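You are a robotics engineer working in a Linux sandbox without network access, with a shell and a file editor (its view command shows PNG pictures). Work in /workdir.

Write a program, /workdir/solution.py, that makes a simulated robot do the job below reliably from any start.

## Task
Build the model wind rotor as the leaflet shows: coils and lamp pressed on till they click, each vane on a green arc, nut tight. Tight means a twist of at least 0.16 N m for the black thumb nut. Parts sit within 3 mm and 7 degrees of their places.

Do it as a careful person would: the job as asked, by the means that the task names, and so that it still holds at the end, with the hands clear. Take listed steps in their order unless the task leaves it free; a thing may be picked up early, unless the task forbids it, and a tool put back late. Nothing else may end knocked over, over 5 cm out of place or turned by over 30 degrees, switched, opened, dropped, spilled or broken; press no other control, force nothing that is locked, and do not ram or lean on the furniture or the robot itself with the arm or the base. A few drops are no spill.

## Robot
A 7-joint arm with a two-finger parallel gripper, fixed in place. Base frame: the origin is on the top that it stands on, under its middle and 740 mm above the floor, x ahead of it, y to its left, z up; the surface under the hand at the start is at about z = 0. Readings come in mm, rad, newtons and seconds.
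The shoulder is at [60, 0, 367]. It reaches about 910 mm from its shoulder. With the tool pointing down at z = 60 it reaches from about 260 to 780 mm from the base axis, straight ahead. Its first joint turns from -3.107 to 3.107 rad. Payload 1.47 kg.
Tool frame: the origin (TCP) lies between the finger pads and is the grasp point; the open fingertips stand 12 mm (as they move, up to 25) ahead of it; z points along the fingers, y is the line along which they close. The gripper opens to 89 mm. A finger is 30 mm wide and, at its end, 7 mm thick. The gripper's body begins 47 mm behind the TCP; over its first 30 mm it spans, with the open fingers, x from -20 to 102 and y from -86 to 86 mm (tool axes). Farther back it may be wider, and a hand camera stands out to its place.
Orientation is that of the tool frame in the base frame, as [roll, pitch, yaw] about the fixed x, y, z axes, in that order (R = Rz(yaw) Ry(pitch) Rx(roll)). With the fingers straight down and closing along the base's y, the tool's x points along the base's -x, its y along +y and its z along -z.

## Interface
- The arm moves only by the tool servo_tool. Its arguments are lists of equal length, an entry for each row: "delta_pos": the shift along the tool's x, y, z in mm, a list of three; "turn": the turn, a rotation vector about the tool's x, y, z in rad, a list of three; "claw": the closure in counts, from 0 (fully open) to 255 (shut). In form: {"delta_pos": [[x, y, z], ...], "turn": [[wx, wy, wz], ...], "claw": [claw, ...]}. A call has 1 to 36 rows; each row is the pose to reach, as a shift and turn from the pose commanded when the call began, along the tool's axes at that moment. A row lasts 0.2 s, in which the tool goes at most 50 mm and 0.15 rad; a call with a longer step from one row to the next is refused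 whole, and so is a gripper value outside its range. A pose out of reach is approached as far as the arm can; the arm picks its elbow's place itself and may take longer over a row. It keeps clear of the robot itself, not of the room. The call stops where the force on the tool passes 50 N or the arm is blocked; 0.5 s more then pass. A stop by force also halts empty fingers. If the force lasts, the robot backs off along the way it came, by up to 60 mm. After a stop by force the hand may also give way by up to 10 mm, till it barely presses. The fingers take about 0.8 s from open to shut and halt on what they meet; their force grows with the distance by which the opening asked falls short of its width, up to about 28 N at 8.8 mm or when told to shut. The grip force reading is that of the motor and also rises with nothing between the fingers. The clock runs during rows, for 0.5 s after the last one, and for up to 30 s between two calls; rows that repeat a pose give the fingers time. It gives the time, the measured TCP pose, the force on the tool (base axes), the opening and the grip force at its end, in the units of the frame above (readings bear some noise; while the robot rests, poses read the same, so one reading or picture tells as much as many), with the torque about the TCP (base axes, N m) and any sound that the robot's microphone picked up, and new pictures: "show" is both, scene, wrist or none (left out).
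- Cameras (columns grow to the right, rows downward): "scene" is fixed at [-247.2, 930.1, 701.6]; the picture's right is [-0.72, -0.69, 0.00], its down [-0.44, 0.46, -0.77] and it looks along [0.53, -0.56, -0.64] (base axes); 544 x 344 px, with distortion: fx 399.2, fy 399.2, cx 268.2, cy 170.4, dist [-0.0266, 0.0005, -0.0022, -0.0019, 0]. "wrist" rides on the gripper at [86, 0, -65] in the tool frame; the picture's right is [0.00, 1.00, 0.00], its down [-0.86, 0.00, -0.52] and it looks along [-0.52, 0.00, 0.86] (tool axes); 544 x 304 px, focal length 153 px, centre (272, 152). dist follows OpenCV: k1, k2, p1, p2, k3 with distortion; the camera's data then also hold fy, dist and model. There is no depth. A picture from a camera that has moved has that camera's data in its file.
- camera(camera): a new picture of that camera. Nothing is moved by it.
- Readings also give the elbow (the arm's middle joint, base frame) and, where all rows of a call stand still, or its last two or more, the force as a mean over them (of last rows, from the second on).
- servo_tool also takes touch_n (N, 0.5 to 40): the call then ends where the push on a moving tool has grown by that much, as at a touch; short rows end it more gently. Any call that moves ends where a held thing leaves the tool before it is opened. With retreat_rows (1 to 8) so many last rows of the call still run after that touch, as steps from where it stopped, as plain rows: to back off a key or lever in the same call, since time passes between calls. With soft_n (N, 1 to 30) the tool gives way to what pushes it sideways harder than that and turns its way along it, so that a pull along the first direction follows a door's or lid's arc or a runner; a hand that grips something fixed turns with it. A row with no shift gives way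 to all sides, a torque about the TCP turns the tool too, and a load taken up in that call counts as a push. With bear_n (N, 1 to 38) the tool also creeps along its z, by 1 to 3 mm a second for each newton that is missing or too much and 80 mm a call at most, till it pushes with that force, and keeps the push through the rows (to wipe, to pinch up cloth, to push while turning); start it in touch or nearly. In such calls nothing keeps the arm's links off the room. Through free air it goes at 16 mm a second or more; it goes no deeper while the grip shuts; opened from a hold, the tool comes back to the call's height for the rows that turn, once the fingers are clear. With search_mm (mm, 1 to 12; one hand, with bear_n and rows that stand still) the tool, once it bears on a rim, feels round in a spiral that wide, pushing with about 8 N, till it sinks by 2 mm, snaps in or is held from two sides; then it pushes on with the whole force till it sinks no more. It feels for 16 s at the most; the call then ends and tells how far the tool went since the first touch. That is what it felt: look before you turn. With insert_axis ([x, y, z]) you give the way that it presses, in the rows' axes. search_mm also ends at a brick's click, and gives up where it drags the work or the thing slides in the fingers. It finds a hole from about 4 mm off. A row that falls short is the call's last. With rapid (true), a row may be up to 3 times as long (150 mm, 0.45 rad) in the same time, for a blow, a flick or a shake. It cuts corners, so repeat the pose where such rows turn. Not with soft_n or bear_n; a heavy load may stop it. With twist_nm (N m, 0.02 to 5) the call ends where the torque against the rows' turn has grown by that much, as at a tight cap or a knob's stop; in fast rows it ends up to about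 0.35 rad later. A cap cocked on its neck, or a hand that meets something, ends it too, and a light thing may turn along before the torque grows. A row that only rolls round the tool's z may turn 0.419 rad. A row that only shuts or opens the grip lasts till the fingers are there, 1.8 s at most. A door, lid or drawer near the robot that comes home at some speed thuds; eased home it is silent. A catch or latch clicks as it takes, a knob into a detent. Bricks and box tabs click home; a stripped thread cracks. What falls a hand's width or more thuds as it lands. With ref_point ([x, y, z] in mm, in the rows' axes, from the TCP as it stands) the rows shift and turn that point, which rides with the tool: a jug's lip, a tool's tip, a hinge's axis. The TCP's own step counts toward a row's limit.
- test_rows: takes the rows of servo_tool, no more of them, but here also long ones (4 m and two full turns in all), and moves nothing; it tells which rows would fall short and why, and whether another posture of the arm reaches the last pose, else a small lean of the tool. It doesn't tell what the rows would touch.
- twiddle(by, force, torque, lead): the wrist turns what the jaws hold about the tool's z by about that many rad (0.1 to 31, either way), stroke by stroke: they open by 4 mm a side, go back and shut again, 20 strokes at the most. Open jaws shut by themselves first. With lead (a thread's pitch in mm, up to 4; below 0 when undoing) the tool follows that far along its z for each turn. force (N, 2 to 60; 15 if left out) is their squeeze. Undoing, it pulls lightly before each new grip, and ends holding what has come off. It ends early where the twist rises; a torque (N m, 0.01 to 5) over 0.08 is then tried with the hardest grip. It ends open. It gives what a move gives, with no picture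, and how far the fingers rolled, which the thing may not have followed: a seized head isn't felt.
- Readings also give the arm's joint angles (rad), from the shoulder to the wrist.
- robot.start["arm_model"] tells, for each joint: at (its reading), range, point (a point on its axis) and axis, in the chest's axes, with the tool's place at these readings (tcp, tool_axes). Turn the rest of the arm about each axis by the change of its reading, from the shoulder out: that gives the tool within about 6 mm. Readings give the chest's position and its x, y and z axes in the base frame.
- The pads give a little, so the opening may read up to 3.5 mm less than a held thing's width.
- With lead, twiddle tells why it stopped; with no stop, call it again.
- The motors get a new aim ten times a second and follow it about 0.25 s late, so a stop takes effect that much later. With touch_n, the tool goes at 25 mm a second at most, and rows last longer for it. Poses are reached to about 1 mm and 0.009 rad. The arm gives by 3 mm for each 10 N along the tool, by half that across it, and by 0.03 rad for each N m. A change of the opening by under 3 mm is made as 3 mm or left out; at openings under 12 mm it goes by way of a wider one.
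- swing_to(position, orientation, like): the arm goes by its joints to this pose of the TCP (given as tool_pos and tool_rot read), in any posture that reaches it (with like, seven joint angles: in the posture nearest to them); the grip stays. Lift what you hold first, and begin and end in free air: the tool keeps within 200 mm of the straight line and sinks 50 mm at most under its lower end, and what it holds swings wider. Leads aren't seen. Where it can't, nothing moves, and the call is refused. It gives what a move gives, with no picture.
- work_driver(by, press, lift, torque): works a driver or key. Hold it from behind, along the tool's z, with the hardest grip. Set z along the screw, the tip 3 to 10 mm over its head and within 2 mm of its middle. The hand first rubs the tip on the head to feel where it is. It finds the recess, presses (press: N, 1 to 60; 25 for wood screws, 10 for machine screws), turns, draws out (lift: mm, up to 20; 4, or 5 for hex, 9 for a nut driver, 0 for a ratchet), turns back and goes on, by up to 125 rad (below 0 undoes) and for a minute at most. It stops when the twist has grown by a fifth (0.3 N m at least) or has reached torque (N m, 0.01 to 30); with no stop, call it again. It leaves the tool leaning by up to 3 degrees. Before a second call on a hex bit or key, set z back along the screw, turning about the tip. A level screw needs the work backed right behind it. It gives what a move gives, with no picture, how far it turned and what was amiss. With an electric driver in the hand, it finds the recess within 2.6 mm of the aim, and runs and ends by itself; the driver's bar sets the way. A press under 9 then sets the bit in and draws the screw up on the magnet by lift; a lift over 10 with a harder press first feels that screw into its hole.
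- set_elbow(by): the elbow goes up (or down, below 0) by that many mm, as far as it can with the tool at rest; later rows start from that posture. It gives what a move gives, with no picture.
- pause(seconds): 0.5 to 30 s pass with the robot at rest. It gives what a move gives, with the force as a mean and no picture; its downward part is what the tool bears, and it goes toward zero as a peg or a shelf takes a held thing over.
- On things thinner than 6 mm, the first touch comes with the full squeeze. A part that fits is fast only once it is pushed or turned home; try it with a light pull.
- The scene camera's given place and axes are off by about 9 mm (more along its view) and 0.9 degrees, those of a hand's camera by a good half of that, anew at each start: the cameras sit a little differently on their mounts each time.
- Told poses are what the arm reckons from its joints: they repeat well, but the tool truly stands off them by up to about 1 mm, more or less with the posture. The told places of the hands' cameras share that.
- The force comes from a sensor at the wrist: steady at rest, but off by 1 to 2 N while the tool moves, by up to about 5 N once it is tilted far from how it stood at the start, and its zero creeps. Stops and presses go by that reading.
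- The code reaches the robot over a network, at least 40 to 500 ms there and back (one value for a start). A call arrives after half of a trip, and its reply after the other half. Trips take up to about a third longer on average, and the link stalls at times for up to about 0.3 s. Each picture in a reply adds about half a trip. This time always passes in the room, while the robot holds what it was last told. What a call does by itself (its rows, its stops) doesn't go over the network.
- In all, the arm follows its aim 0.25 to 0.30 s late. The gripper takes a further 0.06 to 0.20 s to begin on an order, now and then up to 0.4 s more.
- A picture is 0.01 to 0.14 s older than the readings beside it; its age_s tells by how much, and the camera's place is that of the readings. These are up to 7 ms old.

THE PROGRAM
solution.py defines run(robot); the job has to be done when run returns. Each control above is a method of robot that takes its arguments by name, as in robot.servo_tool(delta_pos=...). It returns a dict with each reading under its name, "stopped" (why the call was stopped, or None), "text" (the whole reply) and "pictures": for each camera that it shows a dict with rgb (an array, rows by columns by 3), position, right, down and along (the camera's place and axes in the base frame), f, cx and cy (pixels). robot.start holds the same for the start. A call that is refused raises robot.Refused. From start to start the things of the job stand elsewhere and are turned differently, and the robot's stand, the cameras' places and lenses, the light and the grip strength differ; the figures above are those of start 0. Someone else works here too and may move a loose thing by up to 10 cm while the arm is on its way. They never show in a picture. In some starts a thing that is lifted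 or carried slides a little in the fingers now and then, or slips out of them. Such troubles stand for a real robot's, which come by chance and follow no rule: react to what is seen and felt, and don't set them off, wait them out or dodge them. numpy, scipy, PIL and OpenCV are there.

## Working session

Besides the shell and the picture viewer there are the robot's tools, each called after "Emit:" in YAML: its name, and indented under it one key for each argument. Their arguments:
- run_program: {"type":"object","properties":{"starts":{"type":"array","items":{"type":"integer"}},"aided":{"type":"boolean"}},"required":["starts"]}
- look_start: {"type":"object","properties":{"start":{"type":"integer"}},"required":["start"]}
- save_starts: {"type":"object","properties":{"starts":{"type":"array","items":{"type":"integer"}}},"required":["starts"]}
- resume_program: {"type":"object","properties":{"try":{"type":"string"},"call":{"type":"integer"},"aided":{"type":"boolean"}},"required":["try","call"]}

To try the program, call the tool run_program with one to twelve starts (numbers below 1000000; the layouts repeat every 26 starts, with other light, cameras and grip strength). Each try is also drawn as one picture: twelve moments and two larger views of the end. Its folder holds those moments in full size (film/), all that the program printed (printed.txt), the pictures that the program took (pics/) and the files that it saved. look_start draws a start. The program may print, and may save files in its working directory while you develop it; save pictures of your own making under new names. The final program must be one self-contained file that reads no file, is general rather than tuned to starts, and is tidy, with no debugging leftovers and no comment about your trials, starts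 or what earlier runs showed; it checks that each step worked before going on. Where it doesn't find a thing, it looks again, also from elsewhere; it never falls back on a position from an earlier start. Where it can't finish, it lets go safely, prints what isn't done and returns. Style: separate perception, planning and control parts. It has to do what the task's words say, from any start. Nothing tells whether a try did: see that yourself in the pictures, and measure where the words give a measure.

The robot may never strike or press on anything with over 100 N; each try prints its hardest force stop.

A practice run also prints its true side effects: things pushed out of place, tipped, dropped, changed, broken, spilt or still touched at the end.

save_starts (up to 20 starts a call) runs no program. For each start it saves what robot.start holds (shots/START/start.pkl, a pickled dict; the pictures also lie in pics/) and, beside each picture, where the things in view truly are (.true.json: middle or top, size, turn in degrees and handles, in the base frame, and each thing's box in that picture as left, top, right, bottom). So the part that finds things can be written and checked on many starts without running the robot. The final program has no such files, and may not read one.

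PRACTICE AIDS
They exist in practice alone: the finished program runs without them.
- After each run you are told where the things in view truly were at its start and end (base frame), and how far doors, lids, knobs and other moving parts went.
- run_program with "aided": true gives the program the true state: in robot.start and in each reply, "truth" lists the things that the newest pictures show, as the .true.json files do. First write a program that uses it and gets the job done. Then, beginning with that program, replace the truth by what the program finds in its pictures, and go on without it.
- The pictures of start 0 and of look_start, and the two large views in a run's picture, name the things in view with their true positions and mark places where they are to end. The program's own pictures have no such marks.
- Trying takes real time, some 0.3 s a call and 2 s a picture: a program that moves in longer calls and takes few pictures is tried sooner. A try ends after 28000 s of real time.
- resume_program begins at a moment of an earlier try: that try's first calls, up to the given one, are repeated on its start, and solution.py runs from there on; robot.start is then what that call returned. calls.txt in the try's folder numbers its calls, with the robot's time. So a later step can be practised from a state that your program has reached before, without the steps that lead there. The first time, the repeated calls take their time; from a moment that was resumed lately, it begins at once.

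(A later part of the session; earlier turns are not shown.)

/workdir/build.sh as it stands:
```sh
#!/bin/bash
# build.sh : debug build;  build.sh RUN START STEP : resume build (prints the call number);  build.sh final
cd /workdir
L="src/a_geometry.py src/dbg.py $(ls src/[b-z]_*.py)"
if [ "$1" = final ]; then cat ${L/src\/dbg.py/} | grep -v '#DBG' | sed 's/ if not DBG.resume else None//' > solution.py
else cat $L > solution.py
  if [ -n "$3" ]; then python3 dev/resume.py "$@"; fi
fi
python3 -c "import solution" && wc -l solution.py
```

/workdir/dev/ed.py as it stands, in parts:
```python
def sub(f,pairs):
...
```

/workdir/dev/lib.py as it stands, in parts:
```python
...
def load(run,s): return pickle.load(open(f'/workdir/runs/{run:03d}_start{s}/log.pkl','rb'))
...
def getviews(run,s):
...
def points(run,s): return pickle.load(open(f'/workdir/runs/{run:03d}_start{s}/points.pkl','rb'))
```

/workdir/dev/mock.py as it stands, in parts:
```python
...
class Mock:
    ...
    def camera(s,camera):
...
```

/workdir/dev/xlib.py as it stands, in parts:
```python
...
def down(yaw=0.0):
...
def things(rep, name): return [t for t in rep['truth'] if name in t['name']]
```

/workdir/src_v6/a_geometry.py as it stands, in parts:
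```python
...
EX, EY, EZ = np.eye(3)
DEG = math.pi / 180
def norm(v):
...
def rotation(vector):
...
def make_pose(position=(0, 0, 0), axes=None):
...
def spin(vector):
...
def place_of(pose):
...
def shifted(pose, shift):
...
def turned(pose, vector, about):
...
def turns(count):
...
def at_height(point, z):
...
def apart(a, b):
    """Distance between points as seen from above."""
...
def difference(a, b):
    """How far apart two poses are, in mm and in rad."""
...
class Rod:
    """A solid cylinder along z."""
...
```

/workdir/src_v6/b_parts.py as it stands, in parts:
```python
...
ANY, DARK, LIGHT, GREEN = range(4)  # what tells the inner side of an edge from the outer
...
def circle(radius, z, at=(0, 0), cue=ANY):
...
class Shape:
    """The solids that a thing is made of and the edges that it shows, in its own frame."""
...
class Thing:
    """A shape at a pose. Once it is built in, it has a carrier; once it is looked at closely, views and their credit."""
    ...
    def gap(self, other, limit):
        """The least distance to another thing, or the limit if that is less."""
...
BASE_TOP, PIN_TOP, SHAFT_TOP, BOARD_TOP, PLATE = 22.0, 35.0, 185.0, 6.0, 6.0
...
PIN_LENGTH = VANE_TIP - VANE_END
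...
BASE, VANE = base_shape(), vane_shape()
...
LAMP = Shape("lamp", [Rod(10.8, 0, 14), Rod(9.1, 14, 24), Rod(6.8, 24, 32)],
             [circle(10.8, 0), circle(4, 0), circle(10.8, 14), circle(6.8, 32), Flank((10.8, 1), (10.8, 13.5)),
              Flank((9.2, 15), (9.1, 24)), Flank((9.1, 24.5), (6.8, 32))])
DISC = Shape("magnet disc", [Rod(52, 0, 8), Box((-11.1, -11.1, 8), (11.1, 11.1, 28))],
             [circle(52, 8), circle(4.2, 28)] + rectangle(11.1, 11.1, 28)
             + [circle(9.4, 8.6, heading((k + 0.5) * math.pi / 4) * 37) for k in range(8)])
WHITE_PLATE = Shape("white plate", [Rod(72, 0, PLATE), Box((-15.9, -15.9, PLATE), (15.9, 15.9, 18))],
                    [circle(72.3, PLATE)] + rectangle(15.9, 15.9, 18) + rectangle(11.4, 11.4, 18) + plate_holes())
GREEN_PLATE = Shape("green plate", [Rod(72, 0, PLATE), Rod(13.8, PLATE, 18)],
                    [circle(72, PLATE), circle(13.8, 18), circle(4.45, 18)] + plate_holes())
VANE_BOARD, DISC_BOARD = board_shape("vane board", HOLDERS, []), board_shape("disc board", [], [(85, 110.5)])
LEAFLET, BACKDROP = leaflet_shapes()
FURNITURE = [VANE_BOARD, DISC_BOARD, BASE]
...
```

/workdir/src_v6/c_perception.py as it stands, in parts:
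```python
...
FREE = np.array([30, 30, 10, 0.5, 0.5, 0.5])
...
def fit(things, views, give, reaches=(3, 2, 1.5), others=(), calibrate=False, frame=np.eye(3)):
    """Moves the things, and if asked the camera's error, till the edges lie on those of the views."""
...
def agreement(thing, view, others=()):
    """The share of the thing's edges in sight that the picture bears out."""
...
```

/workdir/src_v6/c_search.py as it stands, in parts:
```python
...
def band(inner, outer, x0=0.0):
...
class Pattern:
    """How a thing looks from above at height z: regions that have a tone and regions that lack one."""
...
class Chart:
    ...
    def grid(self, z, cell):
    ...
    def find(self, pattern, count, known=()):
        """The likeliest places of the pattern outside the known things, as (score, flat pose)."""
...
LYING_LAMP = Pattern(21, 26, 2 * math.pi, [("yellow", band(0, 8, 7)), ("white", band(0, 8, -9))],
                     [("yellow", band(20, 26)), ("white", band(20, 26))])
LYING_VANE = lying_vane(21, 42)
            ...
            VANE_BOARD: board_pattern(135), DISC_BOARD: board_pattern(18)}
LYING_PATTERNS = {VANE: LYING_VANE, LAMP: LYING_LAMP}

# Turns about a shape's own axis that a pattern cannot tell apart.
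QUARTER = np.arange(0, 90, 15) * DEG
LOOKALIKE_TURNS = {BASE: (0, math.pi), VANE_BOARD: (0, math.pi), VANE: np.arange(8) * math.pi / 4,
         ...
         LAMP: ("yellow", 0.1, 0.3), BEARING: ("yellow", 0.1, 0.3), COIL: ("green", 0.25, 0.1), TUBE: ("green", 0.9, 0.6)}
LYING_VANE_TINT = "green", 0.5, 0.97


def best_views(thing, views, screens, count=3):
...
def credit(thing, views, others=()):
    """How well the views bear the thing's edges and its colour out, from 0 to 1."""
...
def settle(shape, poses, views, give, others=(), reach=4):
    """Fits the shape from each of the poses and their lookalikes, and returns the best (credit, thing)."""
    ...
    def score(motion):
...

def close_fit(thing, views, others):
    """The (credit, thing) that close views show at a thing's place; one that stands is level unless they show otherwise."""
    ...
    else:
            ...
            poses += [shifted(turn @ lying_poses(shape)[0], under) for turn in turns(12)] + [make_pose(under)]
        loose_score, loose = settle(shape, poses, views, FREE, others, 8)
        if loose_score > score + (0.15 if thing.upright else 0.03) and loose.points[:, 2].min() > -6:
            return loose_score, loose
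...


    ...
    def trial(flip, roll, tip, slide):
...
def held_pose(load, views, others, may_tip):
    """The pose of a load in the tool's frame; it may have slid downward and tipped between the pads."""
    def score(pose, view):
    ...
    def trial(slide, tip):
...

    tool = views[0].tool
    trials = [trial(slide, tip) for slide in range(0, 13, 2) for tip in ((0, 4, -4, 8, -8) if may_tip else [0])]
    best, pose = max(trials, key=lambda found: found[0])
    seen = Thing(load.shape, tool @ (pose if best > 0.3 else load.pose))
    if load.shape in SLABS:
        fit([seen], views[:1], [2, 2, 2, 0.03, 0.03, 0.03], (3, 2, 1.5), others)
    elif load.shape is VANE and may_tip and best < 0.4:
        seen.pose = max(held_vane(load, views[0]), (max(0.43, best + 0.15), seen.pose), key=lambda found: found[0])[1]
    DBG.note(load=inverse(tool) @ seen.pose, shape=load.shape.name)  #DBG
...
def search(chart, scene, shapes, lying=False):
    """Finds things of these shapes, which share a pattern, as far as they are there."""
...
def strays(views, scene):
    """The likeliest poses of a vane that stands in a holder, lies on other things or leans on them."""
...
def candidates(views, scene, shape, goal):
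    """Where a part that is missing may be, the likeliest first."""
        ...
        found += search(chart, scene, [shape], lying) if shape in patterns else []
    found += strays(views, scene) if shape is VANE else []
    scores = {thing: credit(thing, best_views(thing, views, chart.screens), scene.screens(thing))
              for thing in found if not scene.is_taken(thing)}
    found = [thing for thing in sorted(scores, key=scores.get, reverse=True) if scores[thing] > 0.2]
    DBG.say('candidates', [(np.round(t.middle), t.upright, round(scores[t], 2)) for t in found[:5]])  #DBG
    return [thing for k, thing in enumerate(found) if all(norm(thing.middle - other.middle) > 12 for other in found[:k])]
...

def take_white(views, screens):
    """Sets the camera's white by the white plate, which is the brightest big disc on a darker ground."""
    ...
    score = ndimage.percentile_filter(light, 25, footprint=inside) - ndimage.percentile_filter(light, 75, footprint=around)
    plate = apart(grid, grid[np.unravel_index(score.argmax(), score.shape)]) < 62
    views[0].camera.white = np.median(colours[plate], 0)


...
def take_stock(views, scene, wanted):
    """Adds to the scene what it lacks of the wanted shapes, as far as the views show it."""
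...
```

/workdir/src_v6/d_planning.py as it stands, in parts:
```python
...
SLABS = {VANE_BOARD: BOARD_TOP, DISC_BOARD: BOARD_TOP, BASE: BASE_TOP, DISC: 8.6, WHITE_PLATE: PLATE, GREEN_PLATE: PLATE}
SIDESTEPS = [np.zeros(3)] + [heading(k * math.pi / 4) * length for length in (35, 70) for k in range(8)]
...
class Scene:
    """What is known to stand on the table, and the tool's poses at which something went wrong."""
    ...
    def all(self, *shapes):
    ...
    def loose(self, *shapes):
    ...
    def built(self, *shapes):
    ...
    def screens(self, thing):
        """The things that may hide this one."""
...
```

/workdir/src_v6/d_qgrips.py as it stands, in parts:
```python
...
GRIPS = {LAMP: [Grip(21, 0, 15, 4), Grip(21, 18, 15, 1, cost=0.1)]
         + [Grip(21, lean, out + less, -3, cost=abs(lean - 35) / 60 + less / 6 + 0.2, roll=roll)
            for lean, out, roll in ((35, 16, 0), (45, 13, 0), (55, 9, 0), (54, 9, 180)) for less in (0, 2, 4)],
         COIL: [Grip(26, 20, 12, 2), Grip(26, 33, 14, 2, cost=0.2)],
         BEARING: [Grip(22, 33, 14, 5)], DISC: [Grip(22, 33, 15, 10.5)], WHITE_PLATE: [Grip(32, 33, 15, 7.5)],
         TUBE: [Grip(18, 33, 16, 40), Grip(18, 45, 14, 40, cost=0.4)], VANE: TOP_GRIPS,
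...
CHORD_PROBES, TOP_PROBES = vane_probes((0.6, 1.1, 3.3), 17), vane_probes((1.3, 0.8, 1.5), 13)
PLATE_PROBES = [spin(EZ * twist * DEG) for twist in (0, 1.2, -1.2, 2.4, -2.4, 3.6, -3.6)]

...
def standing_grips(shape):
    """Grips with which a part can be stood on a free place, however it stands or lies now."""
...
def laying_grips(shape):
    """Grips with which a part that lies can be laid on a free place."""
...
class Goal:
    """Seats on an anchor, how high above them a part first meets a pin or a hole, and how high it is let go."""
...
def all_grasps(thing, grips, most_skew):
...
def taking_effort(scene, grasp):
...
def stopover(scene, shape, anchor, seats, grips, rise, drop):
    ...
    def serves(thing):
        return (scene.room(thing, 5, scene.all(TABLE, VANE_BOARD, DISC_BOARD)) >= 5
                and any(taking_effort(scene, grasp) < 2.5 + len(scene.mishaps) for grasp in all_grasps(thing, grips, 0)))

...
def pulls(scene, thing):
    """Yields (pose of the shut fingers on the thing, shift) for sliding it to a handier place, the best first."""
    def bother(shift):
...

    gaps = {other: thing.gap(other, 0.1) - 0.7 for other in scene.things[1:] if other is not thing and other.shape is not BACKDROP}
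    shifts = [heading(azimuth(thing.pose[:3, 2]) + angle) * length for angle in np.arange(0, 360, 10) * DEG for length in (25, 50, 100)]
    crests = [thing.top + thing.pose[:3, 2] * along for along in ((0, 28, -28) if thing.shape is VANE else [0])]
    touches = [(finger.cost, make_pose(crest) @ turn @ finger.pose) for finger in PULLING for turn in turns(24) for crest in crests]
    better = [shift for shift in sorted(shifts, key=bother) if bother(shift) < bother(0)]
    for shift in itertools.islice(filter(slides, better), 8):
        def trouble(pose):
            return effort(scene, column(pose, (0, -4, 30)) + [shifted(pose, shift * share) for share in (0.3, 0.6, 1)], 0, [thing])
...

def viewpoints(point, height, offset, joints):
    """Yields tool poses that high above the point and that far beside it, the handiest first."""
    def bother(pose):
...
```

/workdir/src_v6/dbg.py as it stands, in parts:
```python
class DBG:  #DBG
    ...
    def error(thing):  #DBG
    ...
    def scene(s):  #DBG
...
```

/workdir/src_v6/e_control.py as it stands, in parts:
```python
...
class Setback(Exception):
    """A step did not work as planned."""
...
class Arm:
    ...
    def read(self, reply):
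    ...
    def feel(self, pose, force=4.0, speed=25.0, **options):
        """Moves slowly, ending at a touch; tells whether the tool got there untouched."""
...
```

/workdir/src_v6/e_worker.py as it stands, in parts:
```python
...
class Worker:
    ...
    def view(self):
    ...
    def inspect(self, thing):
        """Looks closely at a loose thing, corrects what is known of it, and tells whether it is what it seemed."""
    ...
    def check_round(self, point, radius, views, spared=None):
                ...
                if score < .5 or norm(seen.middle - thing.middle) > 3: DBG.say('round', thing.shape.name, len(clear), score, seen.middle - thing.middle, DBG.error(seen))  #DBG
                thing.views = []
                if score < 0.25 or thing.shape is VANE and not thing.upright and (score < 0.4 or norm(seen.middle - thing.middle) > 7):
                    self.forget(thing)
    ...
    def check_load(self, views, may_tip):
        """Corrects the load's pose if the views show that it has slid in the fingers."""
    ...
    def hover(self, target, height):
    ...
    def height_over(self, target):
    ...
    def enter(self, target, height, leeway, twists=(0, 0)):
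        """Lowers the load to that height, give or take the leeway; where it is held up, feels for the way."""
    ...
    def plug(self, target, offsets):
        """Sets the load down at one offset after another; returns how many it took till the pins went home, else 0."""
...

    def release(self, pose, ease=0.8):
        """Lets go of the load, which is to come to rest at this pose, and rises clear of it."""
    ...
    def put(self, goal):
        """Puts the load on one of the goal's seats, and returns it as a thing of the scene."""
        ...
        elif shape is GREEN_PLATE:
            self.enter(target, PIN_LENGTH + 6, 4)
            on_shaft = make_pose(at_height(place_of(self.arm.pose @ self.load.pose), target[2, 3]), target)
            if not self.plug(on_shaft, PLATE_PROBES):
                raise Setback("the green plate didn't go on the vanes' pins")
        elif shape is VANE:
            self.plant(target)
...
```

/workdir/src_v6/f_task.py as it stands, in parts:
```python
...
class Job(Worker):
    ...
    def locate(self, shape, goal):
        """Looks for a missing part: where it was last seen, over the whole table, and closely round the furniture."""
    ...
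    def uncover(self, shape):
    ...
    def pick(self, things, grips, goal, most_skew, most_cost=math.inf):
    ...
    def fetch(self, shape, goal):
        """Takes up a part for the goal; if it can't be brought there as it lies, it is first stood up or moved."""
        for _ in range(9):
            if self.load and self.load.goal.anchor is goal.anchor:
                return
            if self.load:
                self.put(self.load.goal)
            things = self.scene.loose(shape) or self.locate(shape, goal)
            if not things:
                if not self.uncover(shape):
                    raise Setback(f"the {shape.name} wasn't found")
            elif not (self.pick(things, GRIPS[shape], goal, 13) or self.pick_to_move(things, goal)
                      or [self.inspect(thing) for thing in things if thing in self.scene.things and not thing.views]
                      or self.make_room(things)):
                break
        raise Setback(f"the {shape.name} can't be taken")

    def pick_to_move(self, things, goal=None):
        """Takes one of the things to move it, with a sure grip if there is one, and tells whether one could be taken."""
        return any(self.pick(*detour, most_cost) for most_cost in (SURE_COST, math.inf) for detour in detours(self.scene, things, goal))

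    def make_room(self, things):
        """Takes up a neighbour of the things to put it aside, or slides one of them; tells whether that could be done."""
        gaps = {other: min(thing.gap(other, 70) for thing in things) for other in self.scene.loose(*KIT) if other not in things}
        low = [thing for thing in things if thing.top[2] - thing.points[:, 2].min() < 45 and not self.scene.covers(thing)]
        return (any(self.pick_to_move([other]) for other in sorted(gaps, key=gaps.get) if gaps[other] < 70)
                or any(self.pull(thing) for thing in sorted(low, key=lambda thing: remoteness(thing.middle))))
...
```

```bash
cd /workdir; export OMP_NUM_THREADS=1; cat > /tmp/e.py <<'E'
exec(open('/workdir/dev/ed.py').read())
sub('c_search',[
('''    plate = apart(grid, grid[np.unravel_index(score.argmax(), score.shape)]) < 62
    views[0].camera.white = np.median(colours[plate], 0)
''','''    distance = apart(grid, grid[np.unravel_index(score.argmax(), score.shape)])
    white = np.median(colours[distance < 62], 0)
    if white.max() > 228:  # an overexposed plate loses its hue, which the table then has to give
        guesses = colours[distance < 450].clip(1) / TABLE_COLOUR
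        misfit = np.log(guesses / white)
        hue = np.median(guesses[(np.ptp(misfit, axis=1) < 0.25) & (abs(misfit.mean(1)) < 0.45)], 0)
        white = hue * (white / hue).max()
    views[0].camera.white = white
'''),
('''def take_white(''','''def take_white('''),
('''LYING_VANE_TINT = "green", 0.5, 0.97
''','''LYING_VANE_TINT = "green", 0.5, 0.97
TABLE_COLOUR = np.array([0.454, 0.5, 0.507])  # as a share of white
'''),
('''def close_fit(thing, views, others):''','''def fallen_plate(thing, views, others):
    """The (credit, thing) of a plate that may have come down on other things, tilted or upside down."""
    rims = [Thing(RIMS[thing.shape], shifted(turned(thing.pose, lean / 80, thing.middle), EZ * height))
            for height in (0, 20, 45) for lean in SIDESTEPS[:9]]
    for rim in rims:
        fit([rim], views, FREE * [1, 1, 3, 1, 1, 1], (20, 14, 10, 7, 5, 3, 2), others)
    pose = max(rims, key=lambda rim: credit(rim, views, others)).pose
    return settle(thing.shape, [pose, pose @ make_pose(EZ * rims[0].shape.height, rotation(EX * math.pi))], views, FREE, others)


def close_fit(thing, views, others):'''),
('''        loose_score, loose = settle(shape, poses, views, FREE, others, 8)
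''','''        loose_score, loose = fallen_plate(thing, views, others) if shape in RIMS else settle(shape, poses, views, FREE, others, 8)
'''),
('''    found += strays(views, scene) if shape is VANE else []
''','''    found += strays(views, scene) if shape is VANE else []
    for _, spot in chart.find(FALLEN_PATTERNS[shape], 3) if shape in RIMS else ():
        plate = Thing(shape, spot)
        found.append(fallen_plate(plate, best_views(plate, views, chart.screens), scene.screens(plate))[1])
'''),
('''LYING_PATTERNS = {VANE: LYING_VANE, LAMP: LYING_LAMP}
''','''LYING_PATTERNS = {VANE: LYING_VANE, LAMP: LYING_LAMP}
FALLEN_PATTERNS = {plate: Pattern(28, 100, 0, [(tone, band(18, plate.radius - 8))] * 2, [(tone, band(plate.radius + 8, plate.radius + 25))])
                   for plate, tone in ((GREEN_PLATE, "green"), (WHITE_PLATE, "white"), (DISC, "dark"))}
'''),
('''    if load.shape in SLABS:
        fit([seen], views[:1], [2, 2, 2, 0.03, 0.03, 0.03], (3, 2, 1.5), others)
''','''    if load.shape in SLABS:
        seen = max((twisted(seen.pose, twist) for twist in range(-12, 13, 3) if load.shape is GREEN_PLATE or not twist),
                   key=lambda plate: agreement(plate, views[0], others) - 0.1 * difference(plate.pose, seen.pose)[1])
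'''),
('''    tool = views[0].tool
    trials = [trial(slide''','''    def twisted(pose, twist):
        plate = Thing(load.shape, pose @ spin(EZ * twist * DEG))
        fit([plate], views[:1], [2, 2, 2, 0.03, 0.03, 0.03], (3, 2, 1.5), others)
        return plate

    tool = views[0].tool
    trials = [trial(slide'''),
])
sub('b_parts',[('''VANE_BOARD, DISC_BOARD = board''','''RIMS = {plate: Shape("rim", [Rod(plate.radius, 0, height)], [circle(plate.radius, height, cue=cue)])
        for plate, height, cue in ((DISC, 8, DARK), (WHITE_PLATE, PLATE, LIGHT), (GREEN_PLATE, PLATE, GREEN))}
VANE_BOARD, DISC_BOARD = board''')])
E
cat dev/ed.py; python /tmp/e.py
cat > dev/fall.py <<'E'
exec(open('/workdir/dev/lib.py').read())
def restore(run,s,step):
    P=points(run,s)[step]; cam,V=getviews(run,s); vars(cam).update(P['camera']); return DBG.scene(P),V
if __name__=='__main__':
  for s,groups,ins in (94,[(129,132),(134,144),(152,155)],[(132,134),(144,146)]),(86,[(167,170),(172,182),(187,190)],[(170,172),(182,184)]):
    sc,V=restore(26,s,14); sc.things.remove(sc.all(GREEN_PLATE)[0]); w=sc.built(WHITE_PLATE)[0]
    goal=Goal(w,[make_pose(EZ*92)@t for t in turns(4)],42); tr=[t for t in V[ins[0][0]].truth if 'green' in t['name']]; DBG.truth=tr
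    for a,b in groups:
        t0=time.time(); c=candidates(V[a:b],sc,GREEN_PLATE,goal); print(s,a,DBG.lines[-1][:150],c and DBG.error(c[0]),c and c[0].pose[2,2],round(time.time()-t0))
    for a,b in ins:
        g=Thing(GREEN_PLATE,make_pose(at_height(np.array(tr[0]['centre'])+[5,15,0],0))); t0=time.time(); sco,t=close_fit(g,V[a:b],sc.screens(g)); print('  ins',sco,DBG.error(t),math.acos(t.pose[2,2])/DEG,round(time.time()-t0,1))
  for s,prev,idx in (94,121,(121,122,124,125)),(95,199,(199,200,201)):
    sc,V=restore(26,s,14); sc.things.remove(sc.all(GREEN_PLATE)[0]); L=load(26,s)
    for i in idx:
        DBG.truth=V[i].truth; ld=Thing(GREEN_PLATE,L[prev]['load']); held_pose(ld,[V[i]],sc.screens(Thing(GREEN_PLATE,V[i].tool@ld.pose)),True); print(s,i,DBG.lines[-1])
E
timeout 500 python dev/fall.py 2>&1 | cut -c1-260 | tail -24
```

```text
def sub(f,pairs):
    s=open('/workdir/src/'+f).read()
    for a,b in pairs:
        if isinstance(a,tuple): i=s.index(a[0]); j=s.index(a[1],i) if a[1] else len(s); s=s[:i]+b+s[j:]
        else:
            assert a in s,(f,a); s=s.replace(a,b)
    open('/workdir/src/'+f,'w').write(s)
94 129 0 #-1 candidates [(array([382., 305., 15.]), np.True_, np.float64(0.23)), (array([387., 296., 15.]), np.True_, np.float64(0.21))] ERR[-0.7 23.4 -8. ] yaw -4.2 tilt 172 0.9999999999998874 7
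94 134 0 #-1 candidates [(array([383., 292., 15.]), np.True_, np.float64(0.31)), (array([383., 291., 15.]), np.True_, np.float64(0.31))] ERR[-0.3  9.7 -8. ] yaw -0.8 tilt 172 0.9999999999999452 15
94 152 0 #-1 candidates [(array([392., 303., 15.]), np.True_, np.float64(0.34))] ERR[ 9.  20.5 -8. ] yaw -4.0 tilt 172 0.9999999999998871 8
  ins 0.11028113650969734 ERR[  4.4  15.8 -14. ] yaw 39.1 tilt 172 4.517745487845102e-06 0.8
  ins 0.1154525246757657 ERR[  4.3  13.9 -14. ] yaw 40.7 tilt 172 1.2074182697257354e-05 0.9
86 167 0 #-1 candidates [(array([ 119., -403., 9.]), np.True_, np.float64(0.3)), (array([ 120., -403., 9.]), np.True_, np.float64(0.29)), (array([ 124., -404 ERR[ -7.7  -6.  -18. ] yaw 0.8 tilt 7 0.99999999999985 8
86 172 0 #-1 candidates [(array([ 128., -401., 9.]), np.True_, np.float64(0.3)), (array([ 128., -401., 9.]), np.True_, np.float64(0.29)), (array([ 121., -398 ERR[  0.7  -3.6 -18. ] yaw -3.2 tilt 7 0.9999999999998098 16
86 187 0 #-1 candidates [(array([ 135., -401., 9.]), np.True_, np.float64(0.39)), (array([ 135., -401., 9.]), np.True_, np.float64(0.39)), (array([ 127., -39 ERR[  7.7  -4.4 -18. ] yaw -28.8 tilt 7 0.9999999999999746 6
  ins 0.1753591346606953 ERR[  3.5  15.3 -18. ] yaw 10.2 tilt 7 1.6533255566816085e-05 1.5
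  ins 0.17010390085702598 ERR[  0.5  15.1 -18. ] yaw -30.8 tilt 7 1.5320420339170404e-05 1.2
94 121 0 #-1 load [80, 80, 0, 0] [ 0. -0. 0.] [-0. 0. 0.] ERR[0.3 0.7 0.8] yaw 0.3 tilt 0
94 122 0 #-1 load [46, 46, 0, 0] [ 0.4 1.2 -0.3] [-0.1 0.2 0.8] ERR[ 0. -0.3 0.5] yaw -6.5 tilt 26
94 124 0 #-1 load [42, 42, 0, 0] [ 0.4 1.1 -0.2] [-0.2 0.3 0.8] ERR[-0.1 -0. 0.4] yaw -5.7 tilt 0
94 125 0 #-1 load [29, 29, 0, 0] [ 0.4 0.8 -0.1] [-3. 1.1 1.2] ERR[-0. 0.7 -0.2] yaw -5.1 tilt 26
95 199 0 #-1 load [78, 78, 0, 0] [-0.2 -0.1 0.1] [-0. -0. -0.] ERR[ 1. -0.4 0. ] yaw -0.6 tilt 0
95 200 0 #-1 load [22, 27, 0, 0] [ 1.2 0. -0.8] [1.6 0.6 1.1] ERR[1.4 0.3 2.3] yaw 5.2 tilt 27
95 201 0 #-1 load [18, 47, 0, 0] [ 0.3 -0.3 -3.5] [-0.5 0.3 2.1] ERR[0.9 0.5 0.2] yaw -0.4 tilt 2Traceback (most recent call last):
  File "/tmp/e.py", line 2, in <module>
    sub('c_search',[
    ~~~^^^^^^^^^^^^^
    ('''    plate = apart(grid, grid[np.unravel_index(score.argmax(), score.shape)]) < 62
    ^^^^^^^^^^^^^^^^^^^^^^^^^^^^^^^^^^^^^^^^^^^^^^^^^^^^^^^^^^^^^^^^^^^^^^^^^^^^^^^^^^^^^
    ...<53 lines>...
        trials = [trial(slide'''),
        ^^^^^^^^^^^^^^^^^^^^^^^^^^
    ])
    ^^
  File "<string>", line 2, in sub
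FileNotFoundError: [Errno 2] No such file or directory: '/workdir/src/c_search'
```

```bash
cd /workdir; export OMP_NUM_THREADS=1; sed -i "s#^def sub(f,pairs):#def sub(f,pairs):\n    f=f if f.endswith('.py') else f+'.py'#" dev/ed.py; python /tmp/e.py && sed -i "s/DBG.say('candidates', .*#DBG/DBG.say('candidates', *['%s%s %.2f' % (np.round(t.middle).astype(int), 'U' * int(t.upright), scores[t]) for t in found[:4]])  #DBG/" src/c_search.py; timeout 500 python dev/fall.py 2>&1 | cut -c1-200 | tail -24
```

```text
94 129 0 #-1 candidates [382 305 15]U 0.23 [387 296 15]U 0.21 ERR[-0.7 23.4 -8. ] yaw -4.2 tilt 172 0.9999999999998874 13
94 134 0 #-1 candidates [383 292 15]U 0.31 [383 291 15]U 0.31 ERR[-0.3  9.7 -8. ] yaw -0.8 tilt 172 0.9999999999999452 22
94 152 0 #-1 candidates [392 303 15]U 0.34 ERR[ 9.  20.5 -8. ] yaw -4.0 tilt 172 0.9999999999998871 13
  ins 0.5863295175434045 ERR[ 1.3  1.  12. ] yaw 0.0 tilt 172 7.811948389434503 2.2
  ins 0.431524372952251 ERR[ 1.   0.9 11.9] yaw -2.2 tilt 172 7.581800313368682 2.0
86 167 0 #-1 candidates [ 128 -396 20]U 0.71 [ 119 -403 9]U 0.30 [ 120 -403 9]U 0.29 [ 124 -404 9]U 0.25 ERR[ 1.1  0.6 -6.9] yaw -6.9 tilt 7 -0.9891737415818526 17
86 172 0 #-1 candidates [ 127 -398 28]U 0.67 [ 127 -398 28]U 0.67 [ 128 -401 9]U 0.30 [ 128 -401 9]U 0.29 ERR[ 0.3 -0.7  1.4] yaw 0.3 tilt 7 0.9913534454563224 29
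86 187 0 #-1 candidates [ 115 -381 33]U 0.79 [ 135 -401 9]U 0.39 [ 135 -401 9]U 0.39 [ 127 -396 9]U 0.27 ERR[-12.4  15.8   5.9] yaw -5.0 tilt 7 -0.9498048841716628 10
  ins 0.6215316186295732 ERR[ 0.5 -0.4  0.3] yaw -0.3 tilt 7 6.4155867701925615 3.5
  ins 0.622063908846417 ERR[ 0.1 -0.7  0.2] yaw 0.3 tilt 7 6.691586750342783 3.6
94 121 0 #-1 load [80, 80, 0, 0] [ 0. -0. 0.] [-0. 0. 0.] ERR[0.3 0.7 0.8] yaw 0.3 tilt 0
94 122 0 #-1 load [46, 46, 0, 0] [ 0.4 1.1 -0.2] [-0. 0.2 6.6] ERR[ 0. -0.3 0.5] yaw -0.4 tilt 26
94 124 0 #-1 load [42, 42, 0, 0] [ 0.3 1.2 -0.1] [-0.1 0.1 7. ] ERR[-0.2 0. 0.6] yaw 0.6 tilt 0
94 125 0 #-1 load [29, 29, 0, 0] [0.4 0.7 0.1] [-2.8 1.2 7.1] ERR[ 0.1 0.7 -0.1] yaw 0.3 tilt 26
95 199 0 #-1 load [78, 78, 0, 0] [-0.2 -0.1 0.1] [-0.1 0. 0.1] ERR[ 1. -0.4 0. ] yaw -0.5 tilt 0
95 200 0 #-1 load [22, 27, 0, 0] [ 1. -0. -1.1] [1.2 0.7 2. ] ERR[1.3 0.4 2. ] yaw 6.0 tilt 27
95 201 0 #-1 load [18, 47, 0, 0] [ 0.3 -0.3 -3.5] [-0.5 0.3 2.4] ERR[0.8 0.5 0.2] yaw -0.2 tilt 2
```

```bash
cd /workdir; export OMP_NUM_THREADS=1; cat > /tmp/e.py <<'E'
exec(open('/workdir/dev/ed.py').read())
sub('c_search',[
('''that may have come down on other things, tilted or upside down.''','''that may have come down on other things and lie tilted.'''),
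('''    pose = max(rims, key=lambda rim: credit(rim, views, others)).pose
    return settle(thing.shape, [pose, pose @ make_pose(EZ * rims[0].shape.height, rotation(EX * math.pi))], views, FREE, others)
''','''    return settle(thing.shape, [max(rims, key=lambda rim: credit(rim, views, others)).pose], views, FREE, others)
''')])
sub('e_worker',[
('''                thing.views = []
                if score < 0.25 or''','''                if spared and thing.views and score > 0.45 and norm(seen.middle - thing.middle) < 2.5:
                    continue
                thing.views = []
                if score < 0.25 or'''),
('''            self.enter(target, PIN_LENGTH + 6, 4)
            on_shaft = make_pose(at_height(place_of(self.arm.pose @ self.load.pose), target[2, 3]), target)
            if not self.plug(on_shaft, PLATE_PROBES):
                raise Setback("the green plate didn't go on the vanes' pins")
''','''            self.cap(target)
'''),
('''    def release(self, pose''','''    def cap(self, target):
        """Lowers the green plate along the shaft onto the vanes' pins; between tries, looks how it sits in the fingers."""
        self.enter(target, PIN_LENGTH + 6, 4)
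        target = make_pose(at_height(place_of(self.arm.pose @ self.load.pose), target[2, 3]), target)
        for count in 1, 5, len(PLATE_PROBES):
            if self.plug(target, PLATE_PROBES[:count]):
                return
            self.arm.search(6, 2)
            if self.height_over(target) < 2.4:
                return
            self.arm.feel(shifted(self.arm.aim, EZ * (PIN_LENGTH + 2)), 8)
            self.check_load([self.view()], True)
            self.hover(target, self.height_over(target))
        raise Setback("the green plate didn't go on the vanes' pins")

    def release(self, pose'''),
])
sub('f_task',[
(('''        for _ in range(9):
            if self.load and self.load.goal.anchor''','''    def pick_to_move'''),
'''        for _ in range(9):
            if self.load and self.load.goal.anchor is not goal.anchor:
                self.put(self.load.goal)
            if not self.load:
                self.get_at(shape, goal)
            if self.load and self.load.goal.anchor is goal.anchor:
                return
        raise Setback(f"the {shape.name} didn't get into the hand the right way")

    def get_at(self, shape, goal):
        """Takes up a part of this shape, or does something that helps to."""
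        def picked():
            things = self.scene.loose(shape)
            return things and (self.pick(things, GRIPS[shape], goal, 13) or self.pick_to_move(things, goal))

        if not self.scene.loose(shape) and not self.locate(shape, goal):
            if not self.uncover(shape):
                raise Setback(f"the {shape.name} wasn't found")
        elif not picked():
            looks = [self.inspect(thing) for thing in self.scene.loose(shape) if thing in self.scene.things and not thing.views]
            if all(looks) and not (looks and picked() or self.make_room(self.scene.loose(shape))):
                raise Setback(f"the {shape.name} can't be taken")

'''),
])
sub('d_qgrips',[
('''    gaps = {other: thing.gap(other, 0.1) - 0.7 for''','''    def frees(shift):
        moved = Thing(thing.shape, shifted(thing.pose, shift))
        return any(taking_effort(rest, grasp) < 1.5 + len(scene.mishaps) for grasp in all_grasps(moved, sure, 0))

    rest = Scene()
    rest.things = [other for other in scene.things if other is not thing]
    sure = [grip for grip in {*standing_grips(thing.shape), *laying_grips(thing.shape)} if grip.cost < 0.9]
    gaps = {other: thing.gap(other, 0.1) - 0.7 for'''.replace(" + len(scene.mishaps)","")),
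('''for other in scene.things[1:] if other is not thing and other.shape is not BACKDROP}''','''for other in rest.things[1:] if other.shape is not BACKDROP}'''),
('''for length in (25, 50, 100)]''','''for length in (12, 25, 50, 100)]'''),
('''    better = [shift for shift in sorted(shifts, key=bother) if bother(shift) < bother(0)]
    for shift in itertools.islice(filter(slides, better), 8):
''','''    freeing = filter(frees, filter(slides, sorted(shifts, key=lambda shift: bother(shift) / bother(0) + norm(shift) / 150)))
    better = filter(slides, [shift for shift in sorted(shifts, key=bother) if bother(shift) < bother(0)])
    for shift in itertools.chain(itertools.islice(freeing, 8), itertools.islice(better, 8)):
'''),
('''(0, 1.2, -1.2, 2.4, -2.4, 3.6, -3.6)''','''(0, 1.2, -1.2, 2.4, -2.4, 3.6, -3.6, 4.8, -4.8)'''),
('''def viewpoints(point, height, offset, joints):''','''def viewpoints(point, height, offset, joints):'''),
])
E
python /tmp/e.py; timeout 500 python dev/fall.py 2>&1 | cut -c1-170 | head -10
cat > /tmp/t.py <<'E'
exec(open('/workdir/dev/lib.py').read())
for s,step in (101,17),(101,13),(104,12):
    sc=DBG.scene(points(26,s)[step])
    for t in sc.loose(VANE):
        t0=time.time(); r=list(itertools.islice(pulls(sc,t),3)); print(s,t.middle,[x[1] for x in r],round(time.time()-t0))
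cam,V=getviews(26,95); V=V[:11]; sc=Scene(); take_white(V,[sc.stand]); print(cam.white); take_stock(V,sc,FURNITURE); print(DBG.stock)
E
timeout 500 python /tmp/t.py 2>&1 | tail
```

```text
94 129 0 #-1 candidates [382 305 15]U 0.23 [387 296 15]U 0.21 ERR[-0.7 23.4 -8. ] yaw -4.2 tilt 172 0.9999999999998874 12
94 134 0 #-1 candidates [383 292 15]U 0.31 [383 291 15]U 0.31 ERR[-0.3  9.7 -8. ] yaw -0.8 tilt 172 0.9999999999999452 21
94 152 0 #-1 candidates [392 303 15]U 0.34 ERR[ 9.  20.5 -8. ] yaw -4.0 tilt 172 0.9999999999998871 12
  ins 0.5863295175434045 ERR[ 1.3  1.  12. ] yaw 0.0 tilt 172 7.811948389434503 2.2
  ins 0.431524372952251 ERR[ 1.   0.9 11.9] yaw -2.2 tilt 172 7.581800313368682 1.8
86 167 0 #-1 candidates [ 127 -397 27]U 0.62 [ 119 -403 9]U 0.30 [ 120 -403 9]U 0.29 [ 124 -404 9]U 0.25 ERR[ 0.3 -0.3 -0.3] yaw 0.1 tilt 7 0.9935341062312587 16
86 172 0 #-1 candidates [ 127 -398 28]U 0.67 [ 127 -398 28]U 0.67 [ 128 -401 9]U 0.30 [ 128 -401 9]U 0.29 ERR[ 0.3 -0.7  1.4] yaw 0.3 tilt 7 0.9913534454563224 26
86 187 0 #-1 candidates [ 113 -385 46]U 0.39 [ 135 -401 9]U 0.39 [ 135 -401 9]U 0.39 [ 127 -396 9]U 0.27 ERR[-13.8  11.9  18.9] yaw -1.7 tilt 7 0.9941146492619951 9
  ins 0.6215316186295732 ERR[ 0.5 -0.4  0.3] yaw -0.3 tilt 7 6.4155867701925615 2.8
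  ins 0.622063908846417 ERR[ 0.1 -0.7  0.2] yaw 0.3 tilt 7 6.691586750342783 2.3
101 [207.6  229.87  11.07] [array([-11.12,  -4.52,   0.  ]), array([-11.12,  -4.52,   0.  ]), array([-10.16,  -6.38,   0.  ])] 2
101 [331.69 234.64  10.86] [array([-99.15, -13.01,   0.  ]), array([-99.15, -13.01,   0.  ]), array([ 97.62, -21.69,   0.  ])] 4
104 [328.91 720.99  18.17] [array([24.14, -6.49,  0.  ]), array([24.14, -6.49,  0.  ]), array([10.87, -5.08,  0.  ])] 2
104 [477.04 727.85  15.38] [array([-86.38,  50.38,   0.  ]), array([-86.38,  50.38,   0.  ]), array([25.  , -0.11,  0.  ])] 3
[287.94 236.87 206.84]
[('van', [40, 15]), ('dis', [30]), ('bas', [63, 9])]
```

```bash
cd /workdir; export OMP_NUM_THREADS=1; rm -rf src_v7; cp -r src src_v7; ./build.sh; python -m pyflakes solution.py 2>&1 | head; python -c "import solution" && grep -c "def cap\|def get_at\|def fallen_plate\|def frees" solution.py; T=200 timeout 300 python dev/mock.py 2 2>&1 | tail -3 | cut -c1-300
```

```text
2534 solution.py
python3.13: No module named pyflakes
4
2 cpu 66 sim 1063 calls 585 pics 134 noroute 0 The rotor is built. | 
```

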